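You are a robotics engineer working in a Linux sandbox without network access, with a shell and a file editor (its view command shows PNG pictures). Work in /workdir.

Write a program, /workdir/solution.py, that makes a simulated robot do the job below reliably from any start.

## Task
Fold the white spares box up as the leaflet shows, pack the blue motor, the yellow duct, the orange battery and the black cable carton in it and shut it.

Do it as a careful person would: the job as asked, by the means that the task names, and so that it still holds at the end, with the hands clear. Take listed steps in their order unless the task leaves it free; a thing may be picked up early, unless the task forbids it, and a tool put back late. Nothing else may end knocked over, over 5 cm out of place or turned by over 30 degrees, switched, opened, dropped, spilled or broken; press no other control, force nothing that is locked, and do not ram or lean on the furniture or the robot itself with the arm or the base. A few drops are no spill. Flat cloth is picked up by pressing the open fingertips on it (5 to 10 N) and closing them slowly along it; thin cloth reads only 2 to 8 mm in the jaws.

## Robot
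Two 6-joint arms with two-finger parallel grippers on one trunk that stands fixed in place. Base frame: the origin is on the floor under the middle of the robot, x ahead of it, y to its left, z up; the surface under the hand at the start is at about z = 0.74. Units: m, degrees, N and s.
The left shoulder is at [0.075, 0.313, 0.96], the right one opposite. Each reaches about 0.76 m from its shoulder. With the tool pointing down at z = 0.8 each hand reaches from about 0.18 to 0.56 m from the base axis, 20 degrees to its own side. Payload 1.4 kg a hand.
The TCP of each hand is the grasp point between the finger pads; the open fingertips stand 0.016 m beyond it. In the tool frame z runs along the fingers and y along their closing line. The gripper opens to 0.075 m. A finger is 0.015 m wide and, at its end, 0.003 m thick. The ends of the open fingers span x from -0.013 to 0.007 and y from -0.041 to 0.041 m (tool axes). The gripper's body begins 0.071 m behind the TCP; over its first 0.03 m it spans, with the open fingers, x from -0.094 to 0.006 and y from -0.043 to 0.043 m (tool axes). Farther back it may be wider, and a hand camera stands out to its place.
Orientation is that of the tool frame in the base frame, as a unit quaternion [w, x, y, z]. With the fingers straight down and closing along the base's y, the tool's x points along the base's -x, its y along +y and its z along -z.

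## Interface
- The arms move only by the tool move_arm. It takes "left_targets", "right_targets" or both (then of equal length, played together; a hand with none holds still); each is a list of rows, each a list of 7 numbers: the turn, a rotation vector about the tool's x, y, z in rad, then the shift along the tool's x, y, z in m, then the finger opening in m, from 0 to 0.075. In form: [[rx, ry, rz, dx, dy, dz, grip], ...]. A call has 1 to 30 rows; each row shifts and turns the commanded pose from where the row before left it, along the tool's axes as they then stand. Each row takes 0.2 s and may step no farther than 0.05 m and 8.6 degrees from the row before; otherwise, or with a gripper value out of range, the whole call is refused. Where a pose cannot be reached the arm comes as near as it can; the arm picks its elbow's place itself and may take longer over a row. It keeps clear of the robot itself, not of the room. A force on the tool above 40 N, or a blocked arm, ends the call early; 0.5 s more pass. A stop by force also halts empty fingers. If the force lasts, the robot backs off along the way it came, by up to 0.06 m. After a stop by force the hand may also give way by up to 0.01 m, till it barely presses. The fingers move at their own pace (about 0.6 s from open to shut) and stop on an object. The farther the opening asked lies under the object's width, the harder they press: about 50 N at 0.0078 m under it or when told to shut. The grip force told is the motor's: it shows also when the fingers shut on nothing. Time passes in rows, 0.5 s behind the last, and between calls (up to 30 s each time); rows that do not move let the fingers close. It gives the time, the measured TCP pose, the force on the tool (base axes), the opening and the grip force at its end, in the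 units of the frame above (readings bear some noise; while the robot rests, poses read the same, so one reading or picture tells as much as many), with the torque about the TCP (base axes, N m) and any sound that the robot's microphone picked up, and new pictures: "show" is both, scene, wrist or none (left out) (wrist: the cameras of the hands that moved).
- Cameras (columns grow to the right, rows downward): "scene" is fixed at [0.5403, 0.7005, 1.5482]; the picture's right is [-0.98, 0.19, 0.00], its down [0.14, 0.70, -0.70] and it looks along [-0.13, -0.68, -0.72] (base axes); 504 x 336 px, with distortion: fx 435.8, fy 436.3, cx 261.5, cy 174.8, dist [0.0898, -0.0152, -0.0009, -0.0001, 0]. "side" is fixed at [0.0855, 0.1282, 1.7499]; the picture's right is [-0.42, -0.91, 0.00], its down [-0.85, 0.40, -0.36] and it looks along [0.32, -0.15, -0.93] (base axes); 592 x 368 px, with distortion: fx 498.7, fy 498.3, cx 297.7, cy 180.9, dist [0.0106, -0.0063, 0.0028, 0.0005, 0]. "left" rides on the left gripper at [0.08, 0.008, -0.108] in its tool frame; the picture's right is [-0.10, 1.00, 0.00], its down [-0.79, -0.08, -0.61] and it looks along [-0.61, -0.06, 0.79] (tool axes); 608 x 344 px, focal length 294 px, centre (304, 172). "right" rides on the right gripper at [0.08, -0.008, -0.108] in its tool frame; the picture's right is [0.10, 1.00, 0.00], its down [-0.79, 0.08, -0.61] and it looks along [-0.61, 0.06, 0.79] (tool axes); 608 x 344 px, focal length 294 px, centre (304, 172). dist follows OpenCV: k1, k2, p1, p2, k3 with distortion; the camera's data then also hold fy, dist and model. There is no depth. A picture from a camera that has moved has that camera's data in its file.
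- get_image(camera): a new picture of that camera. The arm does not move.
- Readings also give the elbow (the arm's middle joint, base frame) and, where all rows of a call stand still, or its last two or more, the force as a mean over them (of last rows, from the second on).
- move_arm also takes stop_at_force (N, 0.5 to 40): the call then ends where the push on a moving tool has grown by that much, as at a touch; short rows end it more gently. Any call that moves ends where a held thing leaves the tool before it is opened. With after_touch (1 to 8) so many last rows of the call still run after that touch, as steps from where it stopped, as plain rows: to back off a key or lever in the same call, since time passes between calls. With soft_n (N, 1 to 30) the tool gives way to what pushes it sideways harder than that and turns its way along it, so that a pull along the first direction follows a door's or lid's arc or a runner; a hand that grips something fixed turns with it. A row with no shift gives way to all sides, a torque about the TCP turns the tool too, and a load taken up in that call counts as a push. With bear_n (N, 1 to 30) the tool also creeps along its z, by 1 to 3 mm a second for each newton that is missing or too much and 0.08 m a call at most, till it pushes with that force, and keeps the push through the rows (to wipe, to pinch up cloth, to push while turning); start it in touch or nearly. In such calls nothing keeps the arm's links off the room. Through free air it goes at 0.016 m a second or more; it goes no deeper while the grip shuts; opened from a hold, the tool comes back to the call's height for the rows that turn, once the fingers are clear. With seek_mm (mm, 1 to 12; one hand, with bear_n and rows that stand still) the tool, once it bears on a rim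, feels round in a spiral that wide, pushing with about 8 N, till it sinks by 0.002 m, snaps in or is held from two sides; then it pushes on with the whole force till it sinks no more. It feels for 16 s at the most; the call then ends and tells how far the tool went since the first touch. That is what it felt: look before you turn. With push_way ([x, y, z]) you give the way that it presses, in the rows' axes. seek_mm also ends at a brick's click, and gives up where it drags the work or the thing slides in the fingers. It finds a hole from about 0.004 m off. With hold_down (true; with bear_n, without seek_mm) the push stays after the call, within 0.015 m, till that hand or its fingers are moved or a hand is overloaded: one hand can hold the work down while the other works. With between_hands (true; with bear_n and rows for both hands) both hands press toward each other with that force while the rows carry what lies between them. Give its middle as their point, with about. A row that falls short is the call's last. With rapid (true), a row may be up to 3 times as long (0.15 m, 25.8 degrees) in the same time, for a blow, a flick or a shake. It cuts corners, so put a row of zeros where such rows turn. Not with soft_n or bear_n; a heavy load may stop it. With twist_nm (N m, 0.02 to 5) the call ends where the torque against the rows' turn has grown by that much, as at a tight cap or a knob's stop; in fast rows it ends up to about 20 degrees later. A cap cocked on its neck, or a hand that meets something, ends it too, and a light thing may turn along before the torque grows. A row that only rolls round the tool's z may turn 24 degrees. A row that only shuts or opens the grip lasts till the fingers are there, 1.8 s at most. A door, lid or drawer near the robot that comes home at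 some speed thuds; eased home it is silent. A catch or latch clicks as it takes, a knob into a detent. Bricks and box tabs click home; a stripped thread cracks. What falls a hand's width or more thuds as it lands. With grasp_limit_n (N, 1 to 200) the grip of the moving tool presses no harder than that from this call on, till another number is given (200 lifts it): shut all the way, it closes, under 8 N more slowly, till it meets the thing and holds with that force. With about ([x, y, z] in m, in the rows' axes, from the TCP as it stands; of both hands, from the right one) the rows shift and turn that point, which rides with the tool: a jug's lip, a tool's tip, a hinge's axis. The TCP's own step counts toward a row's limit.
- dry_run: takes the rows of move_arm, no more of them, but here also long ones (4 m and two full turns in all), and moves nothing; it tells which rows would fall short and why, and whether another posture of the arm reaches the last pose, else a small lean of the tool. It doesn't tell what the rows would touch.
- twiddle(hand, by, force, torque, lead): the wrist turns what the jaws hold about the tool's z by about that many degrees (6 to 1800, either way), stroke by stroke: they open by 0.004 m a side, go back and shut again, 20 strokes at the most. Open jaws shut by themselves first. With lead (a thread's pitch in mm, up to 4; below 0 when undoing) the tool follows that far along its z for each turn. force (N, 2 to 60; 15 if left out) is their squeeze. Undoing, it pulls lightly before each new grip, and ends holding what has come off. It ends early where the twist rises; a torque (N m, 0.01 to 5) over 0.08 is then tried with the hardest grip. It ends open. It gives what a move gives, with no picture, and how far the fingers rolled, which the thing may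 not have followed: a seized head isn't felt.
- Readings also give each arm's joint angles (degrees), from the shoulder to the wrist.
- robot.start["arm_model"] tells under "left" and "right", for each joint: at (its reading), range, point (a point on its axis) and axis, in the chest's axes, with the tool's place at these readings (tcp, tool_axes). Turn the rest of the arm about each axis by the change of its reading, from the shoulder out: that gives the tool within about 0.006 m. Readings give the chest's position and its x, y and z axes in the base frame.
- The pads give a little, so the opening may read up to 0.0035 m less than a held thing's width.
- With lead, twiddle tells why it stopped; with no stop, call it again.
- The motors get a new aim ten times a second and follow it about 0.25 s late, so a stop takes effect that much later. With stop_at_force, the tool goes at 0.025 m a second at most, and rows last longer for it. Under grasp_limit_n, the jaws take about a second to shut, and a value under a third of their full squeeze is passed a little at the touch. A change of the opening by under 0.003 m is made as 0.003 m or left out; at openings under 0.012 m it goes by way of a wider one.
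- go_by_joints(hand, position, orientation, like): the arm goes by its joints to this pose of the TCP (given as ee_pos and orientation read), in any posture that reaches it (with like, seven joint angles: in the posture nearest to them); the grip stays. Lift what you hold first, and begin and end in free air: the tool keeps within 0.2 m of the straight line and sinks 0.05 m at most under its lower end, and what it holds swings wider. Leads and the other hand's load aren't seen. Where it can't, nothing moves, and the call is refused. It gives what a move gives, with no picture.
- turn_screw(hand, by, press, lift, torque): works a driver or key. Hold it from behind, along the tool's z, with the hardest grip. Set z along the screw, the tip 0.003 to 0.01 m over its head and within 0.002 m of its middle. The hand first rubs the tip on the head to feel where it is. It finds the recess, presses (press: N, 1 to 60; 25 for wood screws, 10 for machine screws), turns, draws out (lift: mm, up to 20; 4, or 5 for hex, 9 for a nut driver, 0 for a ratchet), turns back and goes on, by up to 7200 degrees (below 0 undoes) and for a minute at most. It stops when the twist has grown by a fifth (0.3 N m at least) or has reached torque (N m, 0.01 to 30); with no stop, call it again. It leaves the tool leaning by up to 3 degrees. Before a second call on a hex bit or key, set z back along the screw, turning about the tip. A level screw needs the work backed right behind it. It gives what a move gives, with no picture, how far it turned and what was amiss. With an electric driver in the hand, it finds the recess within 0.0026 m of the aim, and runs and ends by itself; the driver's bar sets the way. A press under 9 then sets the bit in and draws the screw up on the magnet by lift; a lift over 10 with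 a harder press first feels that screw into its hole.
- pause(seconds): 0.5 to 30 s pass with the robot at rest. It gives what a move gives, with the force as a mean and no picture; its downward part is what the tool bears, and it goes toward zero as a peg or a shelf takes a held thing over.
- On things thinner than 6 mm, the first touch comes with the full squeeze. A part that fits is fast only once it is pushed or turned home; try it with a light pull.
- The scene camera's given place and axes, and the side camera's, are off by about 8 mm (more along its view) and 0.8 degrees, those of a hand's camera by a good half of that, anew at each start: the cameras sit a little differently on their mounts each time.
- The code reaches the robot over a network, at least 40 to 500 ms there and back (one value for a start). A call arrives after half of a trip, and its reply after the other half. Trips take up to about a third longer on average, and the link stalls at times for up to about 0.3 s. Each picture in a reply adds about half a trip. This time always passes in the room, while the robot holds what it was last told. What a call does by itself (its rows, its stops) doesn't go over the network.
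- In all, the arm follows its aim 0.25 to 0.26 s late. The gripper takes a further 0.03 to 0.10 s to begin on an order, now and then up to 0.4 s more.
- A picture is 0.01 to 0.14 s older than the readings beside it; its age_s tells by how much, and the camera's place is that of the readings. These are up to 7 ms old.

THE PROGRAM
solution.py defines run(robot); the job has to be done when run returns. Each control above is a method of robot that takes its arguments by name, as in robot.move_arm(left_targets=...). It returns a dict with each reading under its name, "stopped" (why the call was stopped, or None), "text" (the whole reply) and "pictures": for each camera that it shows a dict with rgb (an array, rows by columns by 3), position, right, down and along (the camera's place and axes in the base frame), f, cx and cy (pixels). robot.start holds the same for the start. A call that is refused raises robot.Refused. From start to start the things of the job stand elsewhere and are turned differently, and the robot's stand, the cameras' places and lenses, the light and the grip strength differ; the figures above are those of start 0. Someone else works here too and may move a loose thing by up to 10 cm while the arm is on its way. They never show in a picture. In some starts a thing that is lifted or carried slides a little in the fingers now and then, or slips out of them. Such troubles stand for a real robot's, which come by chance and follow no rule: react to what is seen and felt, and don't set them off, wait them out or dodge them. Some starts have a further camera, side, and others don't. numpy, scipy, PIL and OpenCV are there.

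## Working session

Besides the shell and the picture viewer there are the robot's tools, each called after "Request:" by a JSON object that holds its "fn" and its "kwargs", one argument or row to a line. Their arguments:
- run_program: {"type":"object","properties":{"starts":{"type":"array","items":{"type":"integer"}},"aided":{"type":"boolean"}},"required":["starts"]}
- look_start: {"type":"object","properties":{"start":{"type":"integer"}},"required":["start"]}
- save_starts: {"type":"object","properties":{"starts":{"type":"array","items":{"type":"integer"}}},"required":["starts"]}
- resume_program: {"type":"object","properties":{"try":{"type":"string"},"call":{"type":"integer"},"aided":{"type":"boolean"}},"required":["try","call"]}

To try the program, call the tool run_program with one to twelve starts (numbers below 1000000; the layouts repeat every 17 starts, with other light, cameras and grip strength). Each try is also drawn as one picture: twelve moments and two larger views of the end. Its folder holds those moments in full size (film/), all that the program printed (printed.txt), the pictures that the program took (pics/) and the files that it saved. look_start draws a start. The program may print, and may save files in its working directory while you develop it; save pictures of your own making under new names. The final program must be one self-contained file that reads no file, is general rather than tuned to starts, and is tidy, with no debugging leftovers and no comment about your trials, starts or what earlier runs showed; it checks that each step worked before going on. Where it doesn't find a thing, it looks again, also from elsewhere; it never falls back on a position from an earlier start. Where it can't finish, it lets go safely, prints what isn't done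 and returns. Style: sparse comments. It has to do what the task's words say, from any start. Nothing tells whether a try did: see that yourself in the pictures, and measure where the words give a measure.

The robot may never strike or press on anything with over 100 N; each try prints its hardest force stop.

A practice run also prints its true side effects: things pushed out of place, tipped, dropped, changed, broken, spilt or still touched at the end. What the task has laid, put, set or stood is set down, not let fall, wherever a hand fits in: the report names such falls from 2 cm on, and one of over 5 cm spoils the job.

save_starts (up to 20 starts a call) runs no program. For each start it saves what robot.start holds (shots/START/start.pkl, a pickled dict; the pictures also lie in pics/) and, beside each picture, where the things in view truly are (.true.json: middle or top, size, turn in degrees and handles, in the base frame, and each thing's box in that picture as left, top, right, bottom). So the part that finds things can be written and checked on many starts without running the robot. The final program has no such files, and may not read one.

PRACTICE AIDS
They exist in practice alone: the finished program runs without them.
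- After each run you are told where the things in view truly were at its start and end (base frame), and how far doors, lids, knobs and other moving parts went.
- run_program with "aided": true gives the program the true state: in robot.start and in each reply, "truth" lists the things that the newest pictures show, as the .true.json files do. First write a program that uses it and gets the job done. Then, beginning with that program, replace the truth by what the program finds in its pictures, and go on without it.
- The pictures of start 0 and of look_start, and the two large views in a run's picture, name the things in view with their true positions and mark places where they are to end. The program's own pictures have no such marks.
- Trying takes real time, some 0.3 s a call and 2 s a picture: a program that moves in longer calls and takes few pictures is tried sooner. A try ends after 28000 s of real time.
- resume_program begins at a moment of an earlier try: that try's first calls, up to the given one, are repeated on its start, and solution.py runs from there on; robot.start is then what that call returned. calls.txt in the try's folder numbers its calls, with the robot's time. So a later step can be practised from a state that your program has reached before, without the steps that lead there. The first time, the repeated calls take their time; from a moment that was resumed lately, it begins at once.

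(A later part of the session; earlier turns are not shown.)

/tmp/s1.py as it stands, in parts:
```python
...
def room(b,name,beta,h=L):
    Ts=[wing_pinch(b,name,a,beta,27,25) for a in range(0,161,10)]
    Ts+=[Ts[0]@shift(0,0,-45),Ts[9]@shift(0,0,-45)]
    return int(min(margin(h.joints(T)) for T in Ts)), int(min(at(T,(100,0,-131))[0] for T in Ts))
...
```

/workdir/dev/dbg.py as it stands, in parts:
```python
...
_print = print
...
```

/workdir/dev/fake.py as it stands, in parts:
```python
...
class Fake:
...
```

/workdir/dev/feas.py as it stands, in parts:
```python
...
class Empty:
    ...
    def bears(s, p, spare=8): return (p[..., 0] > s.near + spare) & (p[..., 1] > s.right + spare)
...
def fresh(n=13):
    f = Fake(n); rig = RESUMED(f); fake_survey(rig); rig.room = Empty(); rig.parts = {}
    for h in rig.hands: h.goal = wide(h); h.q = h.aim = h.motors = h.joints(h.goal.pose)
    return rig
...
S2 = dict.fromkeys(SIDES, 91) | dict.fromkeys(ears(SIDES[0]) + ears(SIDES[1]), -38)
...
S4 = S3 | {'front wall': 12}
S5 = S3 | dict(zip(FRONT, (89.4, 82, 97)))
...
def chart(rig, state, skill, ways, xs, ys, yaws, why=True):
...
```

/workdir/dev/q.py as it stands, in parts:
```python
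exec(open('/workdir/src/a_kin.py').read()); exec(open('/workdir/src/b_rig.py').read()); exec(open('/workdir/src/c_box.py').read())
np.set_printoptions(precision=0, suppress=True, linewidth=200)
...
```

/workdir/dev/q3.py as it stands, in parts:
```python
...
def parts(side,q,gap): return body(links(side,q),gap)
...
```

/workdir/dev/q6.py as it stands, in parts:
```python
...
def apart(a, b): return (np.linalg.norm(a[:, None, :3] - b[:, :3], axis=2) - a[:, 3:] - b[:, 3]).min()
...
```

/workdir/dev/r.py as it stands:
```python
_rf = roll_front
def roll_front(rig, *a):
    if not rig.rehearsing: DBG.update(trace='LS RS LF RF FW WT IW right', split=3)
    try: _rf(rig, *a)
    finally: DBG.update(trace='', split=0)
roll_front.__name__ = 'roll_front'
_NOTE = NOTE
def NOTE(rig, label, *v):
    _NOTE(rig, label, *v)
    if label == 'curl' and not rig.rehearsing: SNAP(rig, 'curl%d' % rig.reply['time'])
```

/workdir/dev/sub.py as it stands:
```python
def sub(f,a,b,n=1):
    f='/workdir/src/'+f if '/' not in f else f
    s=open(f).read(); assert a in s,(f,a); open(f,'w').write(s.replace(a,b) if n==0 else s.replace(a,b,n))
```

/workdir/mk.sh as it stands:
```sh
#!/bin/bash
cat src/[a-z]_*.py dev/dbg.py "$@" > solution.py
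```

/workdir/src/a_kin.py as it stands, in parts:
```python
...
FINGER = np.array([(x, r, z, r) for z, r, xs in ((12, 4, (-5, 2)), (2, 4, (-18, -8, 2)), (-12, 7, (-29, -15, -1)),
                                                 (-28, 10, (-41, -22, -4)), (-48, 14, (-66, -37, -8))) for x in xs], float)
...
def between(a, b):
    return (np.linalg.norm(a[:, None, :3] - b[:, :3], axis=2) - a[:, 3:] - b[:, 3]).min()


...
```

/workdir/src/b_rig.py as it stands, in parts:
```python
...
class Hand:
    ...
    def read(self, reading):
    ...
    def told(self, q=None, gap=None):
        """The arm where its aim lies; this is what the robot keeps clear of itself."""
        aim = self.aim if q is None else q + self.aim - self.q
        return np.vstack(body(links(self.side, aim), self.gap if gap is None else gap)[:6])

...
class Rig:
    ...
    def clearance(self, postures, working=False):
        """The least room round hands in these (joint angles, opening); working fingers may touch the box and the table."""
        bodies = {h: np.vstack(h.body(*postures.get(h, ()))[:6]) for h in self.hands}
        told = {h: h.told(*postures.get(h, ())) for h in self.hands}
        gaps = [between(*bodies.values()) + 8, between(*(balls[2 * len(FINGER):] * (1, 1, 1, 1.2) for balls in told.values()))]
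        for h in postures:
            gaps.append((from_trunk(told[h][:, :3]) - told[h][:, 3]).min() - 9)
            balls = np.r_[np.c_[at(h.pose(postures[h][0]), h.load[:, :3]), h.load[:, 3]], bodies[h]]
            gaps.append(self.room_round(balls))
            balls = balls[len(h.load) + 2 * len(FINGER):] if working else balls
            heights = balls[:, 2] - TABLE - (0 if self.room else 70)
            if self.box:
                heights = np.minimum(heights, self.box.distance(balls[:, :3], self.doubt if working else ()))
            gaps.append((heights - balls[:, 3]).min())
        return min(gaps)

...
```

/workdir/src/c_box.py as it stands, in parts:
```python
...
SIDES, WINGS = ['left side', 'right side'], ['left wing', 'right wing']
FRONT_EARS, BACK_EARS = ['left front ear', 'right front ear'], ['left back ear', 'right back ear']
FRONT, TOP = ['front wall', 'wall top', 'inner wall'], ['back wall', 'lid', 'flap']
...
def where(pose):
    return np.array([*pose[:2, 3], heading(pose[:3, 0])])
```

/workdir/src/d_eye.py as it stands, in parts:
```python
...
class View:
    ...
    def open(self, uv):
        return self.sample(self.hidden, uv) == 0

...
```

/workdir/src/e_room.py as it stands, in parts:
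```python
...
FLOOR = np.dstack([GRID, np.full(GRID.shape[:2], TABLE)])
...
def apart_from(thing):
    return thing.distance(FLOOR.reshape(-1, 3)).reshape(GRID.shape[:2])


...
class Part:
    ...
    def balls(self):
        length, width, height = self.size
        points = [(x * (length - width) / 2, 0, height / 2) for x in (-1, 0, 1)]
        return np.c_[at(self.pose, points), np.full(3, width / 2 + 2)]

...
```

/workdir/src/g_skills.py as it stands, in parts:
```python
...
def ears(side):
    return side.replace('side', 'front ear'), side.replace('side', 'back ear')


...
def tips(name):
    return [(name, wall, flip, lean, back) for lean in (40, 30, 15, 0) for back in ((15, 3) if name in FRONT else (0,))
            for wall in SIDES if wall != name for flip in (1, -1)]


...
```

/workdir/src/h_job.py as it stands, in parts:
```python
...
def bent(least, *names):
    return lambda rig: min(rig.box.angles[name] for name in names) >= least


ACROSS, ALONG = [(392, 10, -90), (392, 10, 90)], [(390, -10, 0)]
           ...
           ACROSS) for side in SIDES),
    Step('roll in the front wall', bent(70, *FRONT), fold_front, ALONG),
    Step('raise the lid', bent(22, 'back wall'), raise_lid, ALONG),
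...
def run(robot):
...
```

```bash
cd /workdir; export OMP_NUM_THREADS=1 OPENBLAS_NUM_THREADS=1; python3 - <<'E'
exec(open('/workdir/dev/sub.py').read())
sub('b_rig.py', """        gaps = [between(*bodies.values()) + 8, between(*(balls[2 * len(FINGER):] * (1, 1, 1, 1.2) for balls in told.values()))]
""", """        apart = between(*(balls[2 * len(FINGER):] * (1, 1, 1, 1.2) for balls in told.values()))
        gaps = [between(*bodies.values()) + 8, max(apart, 4.6 + 0.07 * apart)]
""")
sub('h_job.py', "bent(70, *FRONT), fold_front, ALONG)", "bent(70, *FRONT), fold_front, [(402, 15, -17)])")
E
./mk.sh; cat > dev/f8.py <<'E'
exec(open('/workdir/dev/feas.py').read())
rig=fresh()
S=S2 | dict.fromkeys(ears(SIDES[0]) + ears(SIDES[1]), 90)
chart(rig,S,tip_box,tips('front wall'),range(375,426,25),range(-20,61,40),(-35,-25,-17))
chart(rig,S4,roll_front,[()],range(375,426,25),range(-20,61,40),(-35,-25,-17))
chart(rig,S5|dict.fromkeys(BACK_EARS,91),raise_lid,[()],range(355,431,25),range(-60,61,40),(-25,-17,-10,0,10))
E
python3 dev/f8.py;  timeout 300 python3 dev/fake.py -v 16 | tail -n 32 | cut -c1-250
```

```text
      yaw -35    yaw -25    yaw -17   ys [-20, 20, 60]
 375  . . .    . . .    5 4 2
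 400  . . .    8 6 5    5 8 #
 425  # 8 7    # # #    5 # #
    [('an arm would come @tip_box:1409', 12), ('the left hand cann@approach:47', 4), ('an ear is in the w@tip_box:1408', 3), ('an arm would come @tip_box:1410', 1)]
      yaw -35    yaw -25    yaw -17   ys [-20, 20, 60]
 375  . . .    6 6 6    # # #
 400  4 4 4    # # #    # # #
 425  # # 7    # # #    # # #
    [('an arm would come @roll_front:1553', 9), ('an arm would come @roll_front:1557', 1)]
      yaw -25    yaw -17    yaw -10    yaw 0      yaw 10    ys [-60, -20, 20, 60]
 355  . . . .    3 . . .    8 5 2 .    8 9 9 6    8 8 8 8
 380  . . . .    5 . . .    9 6 3 .    8 8 9 7    8 8 8 8
 405  . . . .    4 . . .    8 7 4 2    8 8 8 8    8 8 8 8
 430  . . . .    . . . .    8 8 4 .    8 8 8 8    8 8 8 8
    [('an arm would come @raise_lid:1637', 54), ('the left hand cann@approach:47', 23), ('the left hand cann@raise_lid:1640', 3)]
  box [336.  39.  -4.] off [0. 0. 0.] near/right 180 -260 {}
  0 awkward (yellow duct)
  17.5 parked yellow duct [480.  356.    7.6]
  17.5 move to [370.  38.  80.] shove (150 0)
  34.1 move to [392.  38. 110.] shove (120 0)
  50.5 move to [392.  38. 110.] shove (120 10)
  65.9 raise the sides 0.65
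  178.5 move to [392.  10.  90.] swing (left left side 1 15)
  194.1 fold in the ears of the left side 0.91
  241.5 fold in the ears of the right side 1
  289.1 move to [380.  43.  -7.] swing (left left side 1 15)
>> Trying to roll in the front wall: there is no room to roll in the front wall.
      [('an arm would come too near something', 154), ('the left hand cannot reach so far', 70), ('the box would touch something', 68), ('there is no room to tip box', 7)]
  310.1 awkward ()
>> Trying to roll in the front wall: there is no room to roll in the front wall.
      [('an arm would come too near something', 154), ('the left hand cannot reach so far', 70), ('the box would touch something', 68), ('there is no room to tip box', 7)]
  315.5 awkward ()
>> Trying to roll in the front wall: there is no room to roll in the front wall.
      [('an arm would come too near something', 154), ('the left hand cannot reach so far', 70), ('the box would touch something', 68), ('there is no room to tip box', 7)]
>> debug stop
16 time 317 calls 151 cpu 187 {'parks': 1, 'moves': 5, 'troubles': 3}
```

```bash
cd /workdir; export OMP_NUM_THREADS=1 OPENBLAS_NUM_THREADS=1; cat > /tmp/d4.py <<'E'
import sys; sys.argv=sys.argv[:1]
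exec(open('/workdir/dev/fake.py').read().split("\nif __name__")[0])
COUNT = collections.Counter(); DBG['stage']=0
def let_go(rig): raise SystemExit
f=Fake(16); run(f); rig=f.rig
_print(where(rig.box.pose), {n:where(p.pose) for n,p in rig.parts.items()})
I=np.dstack([np.uint8(rig.room.apart.clip(0,100)*2)]*3); I[~rig.room.bears(FLOOR,0)]=(80,0,0); I[apart_from(rig.box)<3]=(0,200,0)
for p in rig.parts.values(): I[apart_from(p)<3]=(0,0,255)
cv2.imwrite('/workdir/v/a.png',np.hstack([cv2.resize(I[::-1,::-1],None,fx=2.5,fy=2.5)[:504], cv2.resize(f.start['pictures']['scene']['rgb'][...,::-1],None,fx=1.5,fy=1.5)]))
E
python3 /tmp/d4.py
```

```text
     >> Trying to roll in the front wall: there is no room to roll in the front wall.
[387.8  21.5  56. ] {'blue motor': array([304., 344., 138.]), 'yellow duct': array([480. , 356. ,   7.6]), 'orange battery': array([ 288., -182.,    2.]), 'black cable carton': array([ 415., -197.,   71.])}
```

View /workdir/v/a.png

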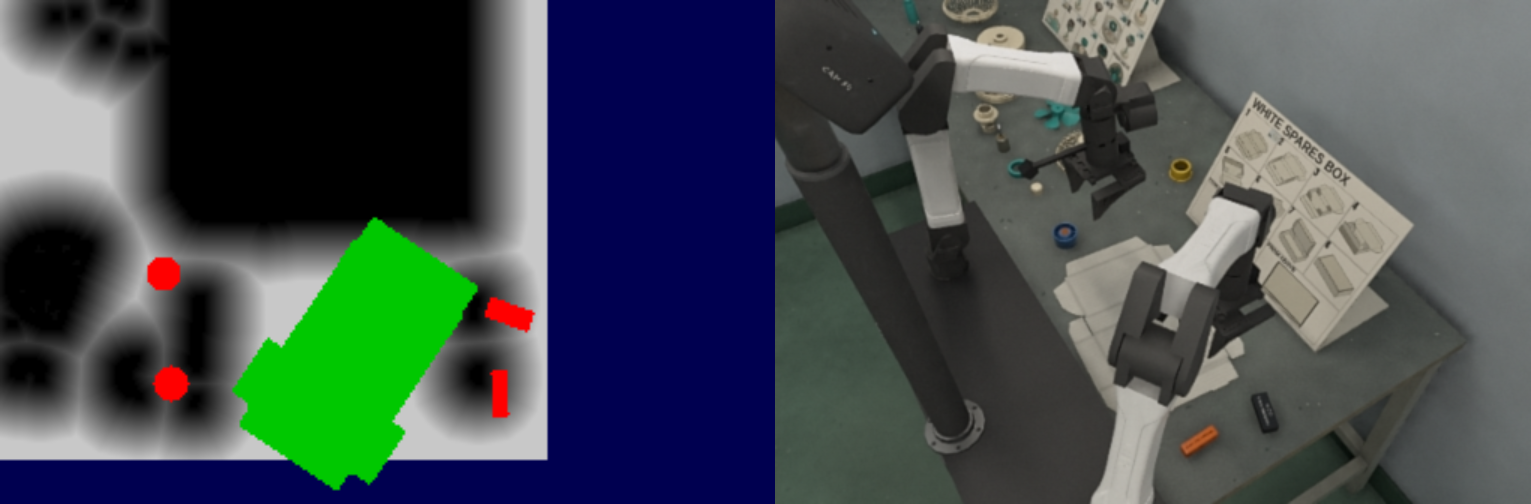

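```bash
cd /workdir; sed -i 's/fold_front, \[(402, 15, -17)\]/fold_front, [(410, 20, -18)]/' src/h_job.py; ./mk.sh dev/snap.py dev/r.py; python3 -c "exec(open('solution.py').read())"
```

```text
(no output)
```

Request:
{"fn": "run_program", "kwargs": {
  "starts": [17,18,19,20,21,22,23,24,25,26,27,33],
  "aided": true
}}

```text
start 17: the program ran to its end; ended at 1721 s after 1081 calls; force stops 1, the hardest at 40 N; side effects: none; picture: runs/072_start17/film.png
truly, at the start (base frame, m): white spares box middle [0.442, 0.069, 0.741], turned 101.0 degrees; blue motor middle [0.34, 0.307, 0.754], turned -18.0 degrees; white spares box inside top [0.44, 0.069, 0.743], turned 101.0 degrees; yellow duct middle [0.546, 0.265, 0.753], turned 122.0 degrees; orange battery middle [0.26, -0.199, 0.75], turned -120.0 degrees; black cable carton middle [0.348, -0.211, 0.749], turned -78.0 degrees; white spares box right back ear middle [0.341, 0.174, 0.741], turned to 0.0 degrees (shut 90.0, open 0.0); white spares box right side middle [0.418, 0.189, 0.741], turned to 0.0 degrees (shut 90.0, open 0.0); white spares box right lid wing middle [0.266, 0.149, 0.741], turned to 0.0 degrees (shut 90.0, open 0.0); white spares box back wall middle [0.363, 0.054, 0.741], turned to -0.0 degrees (shut 90.0, open 0.0); white spares box left lid wing middle [0.309, -0.071, 0.741], turned to 0.0 degrees (shut 90.0, open 0.0); white spares box right front ear middle [0.498, 0.204, 0.741], turned to -0.0 degrees (shut 90.0, open 0.0); white spares box lid middle [0.29, 0.04, 0.741], turned to -0.0 degrees (shut 90.0, open 0.0); white spares box left back ear middle [0.387, -0.066, 0.741], turned to 0.0 degrees (shut 90.0, open 0.0); white spares box front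 wall middle [0.52, 0.084, 0.741], turned to -0.0 degrees (shut 90.0, open 0.0); white spares box lid flap middle [0.221, 0.026, 0.741], turned to 0.0 degrees (shut 90.0, open 0.0)
truly, at the end (base frame, m): white spares box middle [0.376, -0.014, 0.741], turned 4.0 degrees; blue motor middle [0.316, -0.03, 0.757], turned -16.0 degrees; white spares box inside top [0.376, -0.012, 0.743], turned 4.0 degrees; yellow duct middle [0.444, -0.016, 0.756], turned 133.0 degrees; orange battery middle [0.359, -0.002, 0.753], turned -85.0 degrees; black cable carton middle [0.4, -0.004, 0.752], turned -82.0 degrees; guard ring nut middle [0.31, 0.585, 0.746], turned -90.0 degrees; desk fan motor middle [0.31, 0.67, 0.778], turned -90.0 degrees; front guard middle [0.465, 0.545, 0.767], turned -90.0 degrees; propeller middle [0.477, 0.715, 0.752], turned -75.0 degrees
truly, parts that move: white spares box right back ear turns from 90 (shut) to 0 (open) degrees: 0 at the start, -76.4 to 157.8 on the way, 89.1 at the end; white spares box right side turns from 90 (shut) to 0 (open) degrees: 0 at the start, -0.1 to 160 on the way, 90.9 at the end; white spares box right lid wing turns from 90 (shut) to 0 (open) degrees: 0 at the start, 0 to 156.8 on the way, 88.5 at the end; white spares box back wall turns from 90 (shut) to 0 (open) degrees: -0 at the start, -0.4 to 90.9 on the way, 52.8 at the end; white spares box left lid wing turns from 90 (shut) to 0 (open) degrees: 0 at the start, 0 to 156.7 on the way, 87.4 at the end; white spares box right front ear turns from 90 (shut) to 0 (open) degrees: -0 at the start, -76.5 to 167 on the way, 115.3 at the end; white spares box lid turns from 90 (shut) to 0 (open) degrees: -0 at the start, -0.1 to 97.2 on the way, 58.7 at the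 end; white spares box left back ear turns from 90 (shut) to 0 (open) degrees: 0 at the start, -50.8 to 158 on the way, 88.2 at the end
Trying to fold in the ears of the right side: the fingers missed the right back ear.
Trying to shut the lid: the box is not where it was.
Trying to shut the lid: the fingers missed the wall.
Trying to shut the lid: there is no room to shut the lid.
Trying to shut the lid: there is no room to shut the lid.
Trying to shut the lid: there is no room to shut the lid.
Trying to shut the lid: there is no room to shut the lid.
Not done: shut the lid.

start 18: the program ran to its end; ended at 1081 s after 868 calls; force stops 5, the hardest at 40 N; side effects: none; picture: runs/072_start18/film.png
truly, at the start (base frame, m): white spares box middle [0.416, 0.074, 0.741], turned 69.0 degrees; blue motor middle [0.542, 0.318, 0.754], turned 79.0 degrees; white spares box inside top [0.415, 0.074, 0.743], turned 69.0 degrees; yellow duct middle [0.383, 0.293, 0.753], turned -23.0 degrees; orange battery middle [0.495, -0.211, 0.75], turned 147.0 degrees; black cable carton middle [0.394, -0.202, 0.749], turned -25.0 degrees; white spares box left side middle [0.373, -0.041, 0.741], turned to 0.0 degrees (shut 90.0, open 0.0); white spares box left back ear middle [0.3, -0.013, 0.741], turned to 0.0 degrees (shut 90.0, open 0.0); desk fan motor middle [0.41, 0.62, 0.778], turned -90.0 degrees; guard ring nut middle [0.41, 0.535, 0.746], turned -90.0 degrees; white spares box left front ear middle [0.45, -0.069, 0.741], turned to 0.0 degrees (shut 90.0, open 0.0); white spares box left lid wing middle [0.23, 0.024, 0.741], turned to 0.0 degrees (shut 90.0, open 0.0); spinner nut middle [0.415, 0.455, 0.749], turned -90.0 degrees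; white spares box back wall middle [0.342, 0.102, 0.741], turned to -0.0 degrees (shut 90.0, open 0.0); white spares box front wall middle [0.491, 0.046, 0.741], turned to -0.0 degrees (shut 90.0, open 0.0); white spares box lid middle [0.272, 0.128, 0.741], turned to -0.0 degrees (shut 90.0, open 0.0)
truly, at the end (base frame, m): white spares box middle [0.428, 0.015, 0.742], turned -18.0 degrees; blue motor middle [0.543, 0.322, 0.754], turned 82.0 degrees; white spares box inside top [0.429, 0.016, 0.743], turned -18.0 degrees; yellow duct middle [0.377, 0.338, 0.753], turned -9.0 degrees; orange battery middle [0.495, -0.211, 0.75], turned 147.0 degrees; black cable carton middle [0.392, -0.258, 0.749], turned 8.0 degrees; spinner nut middle [0.415, 0.455, 0.749], turned -90.0 degrees; guard ring nut middle [0.41, 0.535, 0.746], turned -90.0 degrees; desk fan motor middle [0.41, 0.62, 0.778], turned -90.0 degrees; white spares box left lid wing middle [0.371, 0.198, 0.742], turned to 0.4 degrees (shut 90.0, open 0.0); front guard middle [0.565, 0.495, 0.767], turned -90.0 degrees; white spares box lid flap middle [0.499, 0.228, 0.742], turned to 0.1 degrees (shut 90.0, open 0.0); white spares box left back ear middle [0.367, 0.093, 0.767], turned to 90.4 degrees (shut 90.0, open 0.0)
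truly, parts that move: white spares box left side turns from 90 (shut) to 0 (open) degrees: 0 at the start, -0.1 to 160.1 on the way, 77.2 at the end; white spares box left back ear turns from 90 (shut) to 0 (open) degrees: 0 at the start, -76.7 to 158.6 on the way, 90.4 at the end; white spares box left front ear turns from 90 (shut) to 0 (open) degrees: 0 at the start, -76.7 to 164.9 on the way, 92.7 at the end; white spares box left lid wing turns from 90 (shut) to 0 (open) degrees: 0 at the start, 0 to 0.6 on the way, 0.4 at the end; white spares box back wall turns from 90 (shut) to 0 (open) degrees: -0 at the start, -0.7 to 8 on the way, -0 at the end; white spares box front wall turns from 90 (shut) to 0 (open) degrees: -0 at the start, -0.3 to 92.8 on the way, 14.2 at the end; white spares box lid turns from 90 (shut) to 0 (open) degrees: -0 at the start, -0.4 to 0.4 on the way, 0.1 at the end; white spares box right lid wing turns from 90 (shut) to 0 (open) degrees: 0 at the start, 0 to 5.2 on the way, 1.1 at the end
Trying to roll in the front wall: stopped in row 11 (right hand): the arm was blocked (hand on something outside); the commanded pose is now the measured one.
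Trying to roll in the front wall: stopped in row 2 (left hand): the force on the tool passed its limit at 40 N (the readings are from after the stop); the commanded pose is now the measured one.
Not done: roll in the front wall, raise the lid, fold the left wing, fold the right wing, fold the flap, pack the black cable carton, pack the orange battery, pack the yellow duct, pack the blue motor, shut the lid.

start 19: the program ran to its end; ended at 1531 s after 1136 calls; force stops 0; side effects: none; picture: runs/072_start19/film.png
truly, at the start (base frame, m): white spares box middle [0.521, 0.013, 0.741], turned 91.0 degrees; blue motor middle [0.681, 0.214, 0.754], turned 172.0 degrees; white spares box inside top [0.519, 0.013, 0.743], turned 91.0 degrees; yellow duct middle [0.485, 0.271, 0.753], turned 12.0 degrees; orange battery middle [0.494, -0.32, 0.75], turned -27.0 degrees; black cable carton middle [0.416, -0.215, 0.749], turned 39.0 degrees; white spares box left lid wing middle [0.366, -0.101, 0.741], turned to 0.0 degrees (shut 90.0, open 0.0); desk fan motor middle [0.46, 0.52, 0.778], turned -90.0 degrees; white spares box lid flap middle [0.296, 0.009, 0.741], turned to -0.0 degrees (shut 90.0, open 0.0); white spares box lid middle [0.366, 0.011, 0.741], turned to -0.0 degrees (shut 90.0, open 0.0); white spares box left back ear middle [0.444, -0.11, 0.741], turned to 0.0 degrees (shut 90.0, open 0.0); guard ring nut middle [0.46, 0.435, 0.746], turned -90.0 degrees; white spares box back wall middle [0.441, 0.012, 0.741], turned to -0.0 degrees (shut 90.0, open 0.0); spinner nut middle [0.465, 0.355, 0.749], turned -90.0 degrees; white spares box left side middle [0.523, -0.109, 0.741], turned to 0.0 degrees (shut 90.0, open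 0.0); white spares box right lid wing middle [0.362, 0.122, 0.741], turned to 0.0 degrees (shut 90.0, open 0.0)
truly, at the end (base frame, m): white spares box middle [0.402, -0.034, 0.741], turned 24.0 degrees; white spares box inside top [0.401, -0.032, 0.743], turned 24.0 degrees; yellow duct middle [0.453, 0.005, 0.756], turned 91.0 degrees; orange battery middle [0.379, -0.031, 0.753], turned 112.0 degrees; black cable carton middle [0.413, -0.018, 0.752], turned 114.0 degrees; desk fan motor middle [0.46, 0.52, 0.778], turned -90.0 degrees; guard ring nut middle [0.46, 0.435, 0.746], turned -90.0 degrees; spinner nut middle [0.465, 0.355, 0.749], turned -90.0 degrees; front guard middle [0.615, 0.395, 0.767], turned -90.0 degrees
truly, parts that move: white spares box left lid wing turns from 90 (shut) to 0 (open) degrees: 0 at the start, 0 to 155.1 on the way, 89 at the end; white spares box lid flap turns from 90 (shut) to 0 (open) degrees: -0 at the start, -14.9 to 111.6 on the way, 24.5 at the end; white spares box lid turns from 90 (shut) to 0 (open) degrees: -0 at the start, -1.2 to 88.6 on the way, 52.2 at the end; white spares box left back ear turns from 90 (shut) to 0 (open) degrees: 0 at the start, -77.2 to 158.6 on the way, 89.3 at the end; white spares box back wall turns from 90 (shut) to 0 (open) degrees: -0 at the start, -0.7 to 91.1 on the way, 52.4 at the end; white spares box left side turns from 90 (shut) to 0 (open) degrees: 0 at the start, -0.1 to 160.2 on the way, 91.3 at the end; white spares box right lid wing turns from 90 (shut) to 0 (open) degrees: 0 at the start, 0 to 158.5 on the way, 89.1 at the end; white spares box right back ear turns from 90 (shut) to 0 (open) degrees: 0 at the start, -76.9 to 158.1 on the way, 89 at the end
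Trying to make room: the fingers missed the yellow duct.
Not done: shut the lid.

start 20: the program ran to its end; ended at 705 s after 629 calls; force stops 1, the hardest at 40 N; side effects: none; picture: runs/072_start20/film.png
truly, at the start (base frame, m): white spares box middle [0.431, 0.058, 0.741], turned -65.0 degrees; blue motor middle [0.549, 0.329, 0.754], turned -21.0 degrees; white spares box inside top [0.432, 0.059, 0.743], turned -65.0 degrees; yellow duct middle [0.364, 0.364, 0.753], turned -78.0 degrees; orange battery middle [0.472, -0.148, 0.75], turned 64.0 degrees; black cable carton middle [0.669, -0.094, 0.749], turned 158.0 degrees; white spares box left front ear middle [0.305, 0.135, 0.741], turned to -0.0 degrees (shut 90.0, open 0.0); white spares box left side middle [0.379, 0.169, 0.741], turned to 0.0 degrees (shut 90.0, open 0.0); white spares box front wall middle [0.358, 0.025, 0.741], turned to -0.0 degrees (shut 90.0, open 0.0); white spares box wall top middle [0.337, 0.015, 0.741], turned to -0.0 degrees (shut 90.0, open 0.0); white spares box inner wall middle [0.316, 0.005, 0.741], turned to 0.0 degrees (shut 90.0, open 0.0); white spares box left back ear middle [0.451, 0.202, 0.741], turned to 0.0 degrees (shut 90.0, open 0.0); white spares box back wall middle [0.503, 0.092, 0.741], turned to -0.0 degrees (shut 90.0, open 0.0); white spares box left lid wing middle [0.525, 0.226, 0.741], turned to 0.0 degrees (shut 90.0, open 0.0); white spares box right front ear middle [0.408, -0.086, 0.741], turned to -0.0 degrees (shut 90.0, open 0.0); white spares box lid middle [0.571, 0.124, 0.741], turned to -0.0 degrees (shut 90.0, open 0.0)
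truly, at the end (base frame, m): white spares box middle [0.379, 0.01, 0.742], turned -90.0 degrees; blue motor middle [0.549, 0.329, 0.754], turned -21.0 degrees; white spares box inside top [0.381, 0.01, 0.743], turned -90.0 degrees; yellow duct middle [0.364, 0.364, 0.753], turned -78.0 degrees; orange battery middle [0.351, -0.222, 0.75], turned 15.0 degrees; black cable carton middle [0.518, -0.221, 0.749], turned -170.0 degrees; spinner nut middle [0.415, 0.505, 0.749], turned -90.0 degrees; guard ring nut middle [0.41, 0.585, 0.746], turned -90.0 degrees; desk fan motor middle [0.41, 0.67, 0.778], turned -90.0 degrees; front guard middle [0.565, 0.545, 0.767], turned -90.0 degrees; white spares box right front ear middle [0.305, -0.108, 0.763], turned to -41.3 degrees (shut 90.0, open 0.0); white spares box left side middle [0.378, 0.115, 0.762], turned to 80.9 degrees (shut 90.0, open 0.0); white spares box left front ear middle [0.321, 0.089, 0.766], turned to 86.7 degrees (shut 90.0, open 0.0)
truly, parts that move: white spares box left front ear turns from 90 (shut) to 0 (open) degrees: -0 at the start, -77.9 to 153.6 on the way, 86.7 at the end; white spares box left side turns from 90 (shut) to 0 (open) degrees: 0 at the start, -0.1 to 160.4 on the way, 80.9 at the end; white spares box front wall turns from 90 (shut) to 0 (open) degrees: -0 at the start, -0 to 2.1 on the way, 0.3 at the end; white spares box wall top turns from 90 (shut) to 0 (open) degrees: -0 at the start, -0 to 0.8 on the way, 0.7 at the end; white spares box inner wall turns from 90 (shut) to 0 (open) degrees: 0 at the start, 0 to 0 on the way, -0 at the end; white spares box left back ear turns from 90 (shut) to 0 (open) degrees: 0 at the start, -77.8 to 123.8 on the way, 69.7 at the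 end; white spares box back wall turns from 90 (shut) to 0 (open) degrees: -0 at the start, -0.4 to 8.1 on the way, -0.3 at the end; white spares box left lid wing turns from 90 (shut) to 0 (open) degrees: 0 at the start, 0 to 1.8 on the way, 1.1 at the end
Not done: fold in the ears of the left side, fold in the ears of the right side, roll in the front wall, raise the lid, fold the left wing, fold the right wing, fold the flap, pack the black cable carton, pack the orange battery, pack the yellow duct, pack the blue motor, shut the lid.

start 21: the program ran to its end; ended at 756 s after 528 calls; force stops 0; side effects: none; picture: runs/072_start21/film.png
truly, at the start (base frame, m): white spares box middle [0.444, -0.065, 0.741], turned -107.0 degrees; blue motor middle [0.565, 0.163, 0.754], turned 112.0 degrees; white spares box inside top [0.445, -0.065, 0.743], turned -107.0 degrees; yellow duct middle [0.453, 0.17, 0.753], turned -113.0 degrees; orange battery middle [0.469, -0.282, 0.75], turned 101.0 degrees; black cable carton middle [0.638, -0.285, 0.749], turned -123.0 degrees; desk fan motor middle [0.41, 0.52, 0.778], turned -90.0 degrees; white spares box right front ear middle [0.33, -0.157, 0.741], turned to -0.0 degrees (shut 90.0, open 0.0); guard ring nut middle [0.41, 0.435, 0.746], turned -90.0 degrees; white spares box right side middle [0.408, -0.181, 0.741], turned to 0.0 degrees (shut 90.0, open 0.0); spinner nut middle [0.415, 0.355, 0.749], turned -90.0 degrees; white spares box right back ear middle [0.483, -0.204, 0.741], turned to 0.0 degrees (shut 90.0, open 0.0); white spares box front wall middle [0.368, -0.041, 0.741], turned to -0.0 degrees (shut 90.0, open 0.0); white spares box wall top middle [0.345, -0.034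, 0.741], turned to -0.0 degrees (shut 90.0, open 0.0); white spares box inner wall middle [0.322, -0.027, 0.741], turned to 0.0 degrees (shut 90.0, open 0.0); front guard middle [0.565, 0.395, 0.767], turned -90.0 degrees
truly, at the end (base frame, m): white spares box middle [0.412, 0.027, 0.742], turned -27.0 degrees; blue motor middle [0.334, 0.341, 0.754], turned 135.0 degrees; white spares box inside top [0.412, 0.029, 0.743], turned -27.0 degrees; yellow duct middle [0.334, 0.498, 0.753], turned -92.0 degrees; orange battery middle [0.469, -0.282, 0.75], turned 101.0 degrees; black cable carton middle [0.396, -0.359, 0.749], turned 170.0 degrees; desk fan motor middle [0.41, 0.52, 0.778], turned -90.0 degrees; guard ring nut middle [0.41, 0.435, 0.746], turned -90.0 degrees; spinner nut middle [0.415, 0.355, 0.749], turned -90.0 degrees; white spares box left lid wing middle [0.382, 0.217, 0.742], turned to 1.1 degrees (shut 90.0, open 0.0); front guard middle [0.565, 0.395, 0.767], turned -90.0 degrees; propeller middle [0.577, 0.565, 0.752], turned -75.0 degrees; white spares box lid flap middle [0.513, 0.227, 0.742], turned to -0.0 degrees (shut 90.0, open 0.0); desk fan base middle [0.495, 0.735, 0.769], turned -90.0 degrees; white spares box left back ear middle [0.366, 0.112, 0.762], turned to 91.3 degrees (shut 90.0, open 0.0); white spares box lid middle [0.481, 0.165, 0.742], turned to 0.4 degrees (shut 90.0, open 0.0)
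truly, parts that move: white spares box right front ear turns from 90 (shut) to 0 (open) degrees: -0 at the start, -73.7 to 158.8 on the way, 96.5 at the end; white spares box right side turns from 90 (shut) to 0 (open) degrees: 0 at the start, -0.1 to 159.3 on the way, 88.8 at the end; white spares box right back ear turns from 90 (shut) to 0 (open) degrees: 0 at the start, -73.7 to 164 on the way, 92.5 at the end; white spares box front wall turns from 90 (shut) to 0 (open) degrees: -0 at the start, -0.1 to 91.4 on the way, 89.4 at the end; white spares box wall top turns from 90 (shut) to 0 (open) degrees: -0 at the start, -0 to 89.5 on the way, 77.5 at the end; white spares box inner wall turns from 90 (shut) to 0 (open) degrees: 0 at the start, 0 to 111.7 on the way, 101.3 at the end; white spares box left front ear turns from 90 (shut) to 0 (open) degrees: -0 at the start, -77.3 to 157.6 on the way, 89.5 at the end; white spares box left side turns from 90 (shut) to 0 (open) degrees: 0 at the start, -0.1 to 160.3 on the way, 89.3 at the end
Trying to make room: the fingers missed the yellow duct.
Trying to raise the lid: the fingers missed the wall.
Trying to raise the lid: the fingers missed the wall.
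Trying to raise the lid: the arm fell short.
Trying to raise the lid: the arm fell short.
Trying to raise the lid: the arm fell short.
Trying to raise the lid: the arm fell short.
Trying to raise the lid: the arm fell short.
Trying to raise the lid: the arm fell short.
Trying to raise the lid: the arm fell short.
Trying to raise the lid: the arm fell short.
Trying to raise the lid: the arm fell short.
Trying to raise the lid: the arm fell short.
Trying to raise the lid: the arm fell short.
Trying to raise the lid: the arm fell short.
Trying to raise the lid: the arm fell short.
Trying to raise the lid: the arm fell short.
Not done: raise the lid, fold the left wing, fold the right wing, fold the flap, pack the black cable carton, pack the orange battery, pack the yellow duct, pack the blue motor, shut the lid.

start 22: the program ran to its end; ended at 980 s after 835 calls; force stops 0; side effects: none; picture: runs/072_start22/film.png
truly, at the start (base frame, m): white spares box middle [0.265, 0.056, 0.741], turned -72.0 degrees; blue motor middle [0.48, 0.324, 0.754], turned 113.0 degrees; white spares box inside top [0.267, 0.057, 0.743], turned -72.0 degrees; yellow duct middle [0.368, 0.293, 0.753], turned 35.0 degrees; orange battery middle [0.21, -0.169, 0.75], turned -56.0 degrees; black cable carton middle [0.458, -0.162, 0.749], turned 160.0 degrees; white spares box left lid wing middle [0.38, 0.211, 0.741], turned to 0.0 degrees (shut 90.0, open 0.0); white spares box left back ear middle [0.303, 0.197, 0.741], turned to 0.0 degrees (shut 90.0, open 0.0); white spares box right side middle [0.303, -0.06, 0.741], turned to 0.0 degrees (shut 90.0, open 0.0); white spares box left side middle [0.227, 0.173, 0.741], turned to 0.0 degrees (shut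 90.0, open 0.0); white spares box right front ear middle [0.225, -0.085, 0.741], turned to -0.0 degrees (shut 90.0, open 0.0); white spares box lid middle [0.412, 0.104, 0.741], turned to -0.0 degrees (shut 90.0, open 0.0); white spares box back wall middle [0.341, 0.081, 0.741], turned to -0.0 degrees (shut 90.0, open 0.0); white spares box lid flap middle [0.478, 0.126, 0.741], turned to 0.0 degrees (shut 90.0, open 0.0); white spares box right back ear middle [0.378, -0.035, 0.741], turned to 0.0 degrees (shut 90.0, open 0.0); white spares box front wall middle [0.189, 0.032, 0.741], turned to -0.0 degrees (shut 90.0, open 0.0)
truly, at the end (base frame, m): white spares box inside top [0.382, -0.022, 0.743], turned 5.0 degrees; spinner nut middle [0.265, 0.455, 0.749], turned -90.0 degrees; guard ring nut middle [0.26, 0.535, 0.746], turned -90.0 degrees; desk fan motor middle [0.26, 0.62, 0.778], turned -90.0 degrees; front guard middle [0.415, 0.495, 0.767], turned -90.0 degrees; propeller middle [0.427, 0.665, 0.752], turned -75.0 degrees; desk fan base middle [0.345, 0.835, 0.769], turned -90.0 degrees
truly, parts that move: white spares box left lid wing turns from 90 (shut) to 0 (open) degrees: 0 at the start, 0 to 157.1 on the way, 89.4 at the end; white spares box left back ear turns from 90 (shut) to 0 (open) degrees: 0 at the start, -75.4 to 157.8 on the way, 89.4 at the end; white spares box right side turns from 90 (shut) to 0 (open) degrees: 0 at the start, -0.1 to 159.8 on the way, 91.7 at the end; white spares box left side turns from 90 (shut) to 0 (open) degrees: 0 at the start, -0.1 to 159.7 on the way, 91.7 at the end; white spares box right front ear turns from 90 (shut) to 0 (open) degrees: -0 at the start, -75.8 to 172 on the way, 99.7 at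 the end; white spares box lid turns from 90 (shut) to 0 (open) degrees: -0 at the start, -0.2 to 94.2 on the way, 94.2 at the end; white spares box back wall turns from 90 (shut) to 0 (open) degrees: -0 at the start, -0.5 to 90.6 on the way, 86.9 at the end; white spares box lid flap turns from 90 (shut) to 0 (open) degrees: 0 at the start, -9.5 to 122.9 on the way, 85.3 at the end
Trying to pack the black cable carton: the fingers missed the black cable carton.
The box is folded, packed and shut.

start 23: the program ran to its end; ended at 1008 s after 801 calls; force stops 2, the hardest at 40 N; side effects: none; picture: runs/072_start23/film.png
truly, at the start (base frame, m): white spares box middle [0.371, -0.07, 0.741], turned -108.0 degrees; blue motor middle [0.477, 0.234, 0.754], turned -65.0 degrees; white spares box inside top [0.373, -0.071, 0.743], turned -108.0 degrees; yellow duct middle [0.441, 0.118, 0.753], turned -11.0 degrees; orange battery middle [0.321, -0.312, 0.75], turned -59.0 degrees; black cable carton middle [0.488, -0.353, 0.749], turned -95.0 degrees; white spares box right side middle [0.333, -0.186, 0.741], turned to 0.0 degrees (shut 90.0, open 0.0); white spares box right back ear middle [0.408, -0.211, 0.741], turned to 0.0 degrees (shut 90.0, open 0.0); white spares box right front ear middle [0.256, -0.16, 0.741], turned to -0.0 degrees (shut 90.0, open 0.0); white spares box back wall middle [0.447, -0.095, 0.741], turned to -0.0 degrees (shut 90.0, open 0.0); white spares box right lid wing middle [0.485, -0.226, 0.741], turned to 0.0 degrees (shut 90.0, open 0.0); white spares box front wall middle [0.296, -0.045, 0.741], turned to -0.0 degrees (shut 90.0, open 0.0); white spares box wall top middle [0.273, -0.037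, 0.741], turned to -0.0 degrees (shut 90.0, open 0.0); white spares box lid middle [0.518, -0.119, 0.741], turned to -0.0 degrees (shut 90.0, open 0.0); white spares box inner wall middle [0.251, -0.03, 0.741], turned to -0.0 degrees (shut 90.0, open 0.0); white spares box left front ear middle [0.332, 0.071, 0.741], turned to -0.0 degrees (shut 90.0, open 0.0)
truly, at the end (base frame, m): white spares box inside top [0.378, -0.03, 0.743], turned 14.0 degrees; spinner nut middle [0.365, 0.355, 0.749], turned -90.0 degrees; front guard middle [0.515, 0.395, 0.767], turned -90.0 degrees; propeller middle [0.527, 0.565, 0.752], turned -75.0 degrees; desk fan base middle [0.445, 0.735, 0.769], turned -90.0 degrees
truly, parts that move: white spares box right side turns from 90 (shut) to 0 (open) degrees: 0 at the start, -0.1 to 160.5 on the way, 90.7 at the end; white spares box right back ear turns from 90 (shut) to 0 (open) degrees: 0 at the start, -78.2 to 166.7 on the way, 89.4 at the end; white spares box right front ear turns from 90 (shut) to 0 (open) degrees: -0 at the start, -78.2 to 158.4 on the way, 93.9 at the end; white spares box back wall turns from 90 (shut) to 0 (open) degrees: -0 at the start, -0.8 to 90.8 on the way, 87.1 at the end; white spares box right lid wing turns from 90 (shut) to 0 (open) degrees: 0 at the start, 0 to 158.7 on the way, 90.2 at the end; white spares box front wall turns from 90 (shut) to 0 (open) degrees: -0 at the start, -0.1 to 90.9 on the way, 89.3 at the end; white spares box wall top turns from 90 (shut) to 0 (open) degrees: -0 at the start, -0 to 98.3 on the way, 84.9 at the end; white spares box lid turns from 90 (shut) to 0 (open) degrees: -0 at the start, -0.3 to 96.4 on the way, 96.3 at the end
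The box is folded, packed and shut.

start 24: the program ran to its end; ended at 654 s after 442 calls; force stops 0; side effects: none; picture: runs/072_start24/film.png
truly, at the start (base frame, m): white spares box middle [0.41, 0.022, 0.741], turned 159.0 degrees; blue motor middle [0.324, 0.259, 0.754], turned -72.0 degrees; white spares box inside top [0.41, 0.021, 0.743], turned 159.0 degrees; yellow duct middle [0.596, 0.156, 0.753], turned -93.0 degrees; orange battery middle [0.651, -0.354, 0.75], turned 143.0 degrees; black cable carton middle [0.437, -0.332, 0.749], turned -13.0 degrees; white spares box right side middle [0.296, 0.066, 0.741], turned to 0.0 degrees (shut 90.0, open 0.0); white spares box right front ear middle [0.326, 0.142, 0.741], turned to -0.0 degrees (shut 90.0, open 0.0); white spares box right back ear middle [0.268, -0.008, 0.741], turned to 0.0 degrees (shut 90.0, open 0.0); white spares box front wall middle [0.439, 0.097, 0.741], turned to -0.0 degrees (shut 90.0, open 0.0); white spares box wall top middle [0.447, 0.119, 0.741], turned to -0.0 degrees (shut 90.0, open 0.0); white spares box right lid wing middle [0.25, -0.084, 0.741], turned to 0.0 degrees (shut 90.0, open 0.0); white spares box back wall middle [0.382, -0.052, 0.741], turned to -0.0 degrees (shut 90.0, open 0.0); white spares box inner wall middle [0.456, 0.141, 0.741], turned to 0.0 degrees (shut 90.0, open 0.0); white spares box lid middle [0.355, -0.122, 0.741], turned to -0.0 degrees (shut 90.0, open 0.0); spinner nut middle [0.365, 0.355, 0.749], turned -90.0 degrees
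truly, at the end (base frame, m): white spares box middle [0.393, 0.012, 0.741], turned 95.0 degrees; white spares box inside top [0.392, 0.012, 0.743], turned 95.0 degrees; orange battery middle [0.508, -0.256, 0.75], turned -174.0 degrees; black cable carton middle [0.437, -0.332, 0.749], turned -13.0 degrees; guard ring nut middle [0.36, 0.435, 0.746], turned -90.0 degrees; spinner nut middle [0.365, 0.355, 0.749], turned -90.0 degrees; front guard middle [0.515, 0.395, 0.767], turned -90.0 degrees; white spares box right back ear middle [0.304, 0.127, 0.742], turned to 0.1 degrees (shut 90.0, open 0.0); white spares box right lid wing middle [0.228, 0.11, 0.742], turned to 0.4 degrees (shut 90.0, open 0.0); white spares box left lid wing middle [0.247, -0.113, 0.742], turned to 0.7 degrees (shut 90.0, open 0.0); white spares box right side middle [0.383, 0.134, 0.742], turned to 0.2 degrees (shut 90.0, open 0.0); white spares box left back ear middle [0.325, -0.116, 0.742], turned to 0.7 degrees (shut 90.0, open 0.0)
truly, parts that move: white spares box right side turns from 90 (shut) to 0 (open) degrees: 0 at the start, -0.1 to 2.7 on the way, 0.2 at the end; white spares box right front ear turns from 90 (shut) to 0 (open) degrees: -0 at the start, -0.1 to 0.2 on the way, 0 at the end; white spares box right back ear turns from 90 (shut) to 0 (open) degrees: 0 at the start, 0 to 0.4 on the way, 0.1 at the end; white spares box front wall turns from 90 (shut) to 0 (open) degrees: -0 at the start, -0 to 1.1 on the way, 0.3 at the end; white spares box wall top turns from 90 (shut) to 0 (open) degrees: -0 at the start, -0 to -0 on the way, -0 at the end; white spares box right lid wing turns from 90 (shut) to 0 (open) degrees: 0 at the start, 0 to 0.5 on the way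, 0.4 at the end; white spares box back wall turns from 90 (shut) to 0 (open) degrees: -0 at the start, -0.1 to 3.2 on the way, 0.1 at the end; white spares box inner wall turns from 90 (shut) to 0 (open) degrees: 0 at the start, 0 to 0 on the way, -0 at the end
Trying to raise the sides: the left side still lies flat.
Trying to raise the sides: the left side still lies flat.
Trying to raise the sides: the left side still lies flat.
Trying to raise the sides: the left side still lies flat.
Not done: raise the sides, fold in the ears of the left side, fold in the ears of the right side, roll in the front wall, raise the lid, fold the left wing, fold the right wing, fold the flap, pack the black cable carton, pack the orange battery, pack the yellow duct, pack the blue motor, shut the lid.

start 25: the program ran to its end; ended at 1601 s after 1159 calls; force stops 2, the hardest at 40 N; side effects: none; picture: runs/072_start25/film.png
truly, at the start (base frame, m): white spares box middle [0.296, 0.027, 0.741], turned -80.0 degrees; blue motor middle [0.314, 0.23, 0.754], turned 98.0 degrees; white spares box inside top [0.298, 0.027, 0.743], turned -80.0 degrees; yellow duct middle [0.318, 0.329, 0.753], turned 74.0 degrees; orange battery middle [0.524, -0.238, 0.75], turned 112.0 degrees; black cable carton middle [0.323, -0.209, 0.749], turned 122.0 degrees; white spares box left back ear middle [0.353, 0.16, 0.741], turned to 0.0 degrees (shut 90.0, open 0.0); white spares box left lid wing middle [0.431, 0.164, 0.741], turned to 0.0 degrees (shut 90.0, open 0.0); white spares box left side middle [0.275, 0.147, 0.741], turned to 0.0 degrees (shut 90.0, open 0.0); white spares box right side middle [0.318, -0.094, 0.741], turned to 0.0 degrees (shut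 90.0, open 0.0); white spares box back wall middle [0.375, 0.041, 0.741], turned to -0.0 degrees (shut 90.0, open 0.0); white spares box right front ear middle [0.238, -0.108, 0.741], turned to 0.0 degrees (shut 90.0, open 0.0); white spares box lid middle [0.448, 0.054, 0.741], turned to -0.0 degrees (shut 90.0, open 0.0); white spares box right back ear middle [0.396, -0.08, 0.741], turned to 0.0 degrees (shut 90.0, open 0.0); white spares box left front ear middle [0.195, 0.132, 0.741], turned to -0.0 degrees (shut 90.0, open 0.0); white spares box lid flap middle [0.517, 0.066, 0.741], turned to 0.0 degrees (shut 90.0, open 0.0)
truly, at the end (base frame, m): white spares box middle [0.344, -0.02, 0.741], turned 25.0 degrees; blue motor middle [0.271, -0.032, 0.757], turned 101.0 degrees; white spares box inside top [0.343, -0.018, 0.743], turned 25.0 degrees; yellow duct middle [0.404, 0.009, 0.756], turned 11.0 degrees; orange battery middle [0.327, -0.024, 0.753], turned -69.0 degrees; black cable carton middle [0.363, -0.007, 0.752], turned -69.0 degrees; guard ring nut middle [0.31, 0.535, 0.746], turned -90.0 degrees; desk fan motor middle [0.31, 0.62, 0.778], turned -90.0 degrees; front guard middle [0.465, 0.495, 0.767], turned -90.0 degrees; propeller middle [0.477, 0.665, 0.752], turned -75.0 degrees
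truly, parts that move: white spares box left back ear turns from 90 (shut) to 0 (open) degrees: 0 at the start, -72.5 to 167.2 on the way, 88.3 at the end; white spares box left lid wing turns from 90 (shut) to 0 (open) degrees: 0 at the start, 0 to 153.4 on the way, 87.9 at the end; white spares box left side turns from 90 (shut) to 0 (open) degrees: 0 at the start, -0.1 to 158.7 on the way, 90.4 at the end; white spares box right side turns from 90 (shut) to 0 (open) degrees: 0 at the start, -0.1 to 160 on the way, 90.5 at the end; white spares box back wall turns from 90 (shut) to 0 (open) degrees: -0 at the start, -1 to 91 on the way, 51.5 at the end; white spares box right front ear turns from 90 (shut) to 0 (open) degrees: 0 at the start, -76.7 to 158.1 on the way, 93.7 at the end; white spares box lid turns from 90 (shut) to 0 (open) degrees: -0 at the start, -0.4 to 97.2 on the way, 58 at the end; white spares box right back ear turns from 90 (shut) to 0 (open) degrees: 0 at the start, -76.7 to 166.2 on the way, 88.5 at the end
Trying to pack the yellow duct: the fingers missed the yellow duct.
Trying to shut the lid: the fingers missed the wall.
Not done: shut the lid.

start 26: the program ran to its end; ended at 486 s after 414 calls; force stops 0; side effects: none; picture: runs/072_start26/film.png
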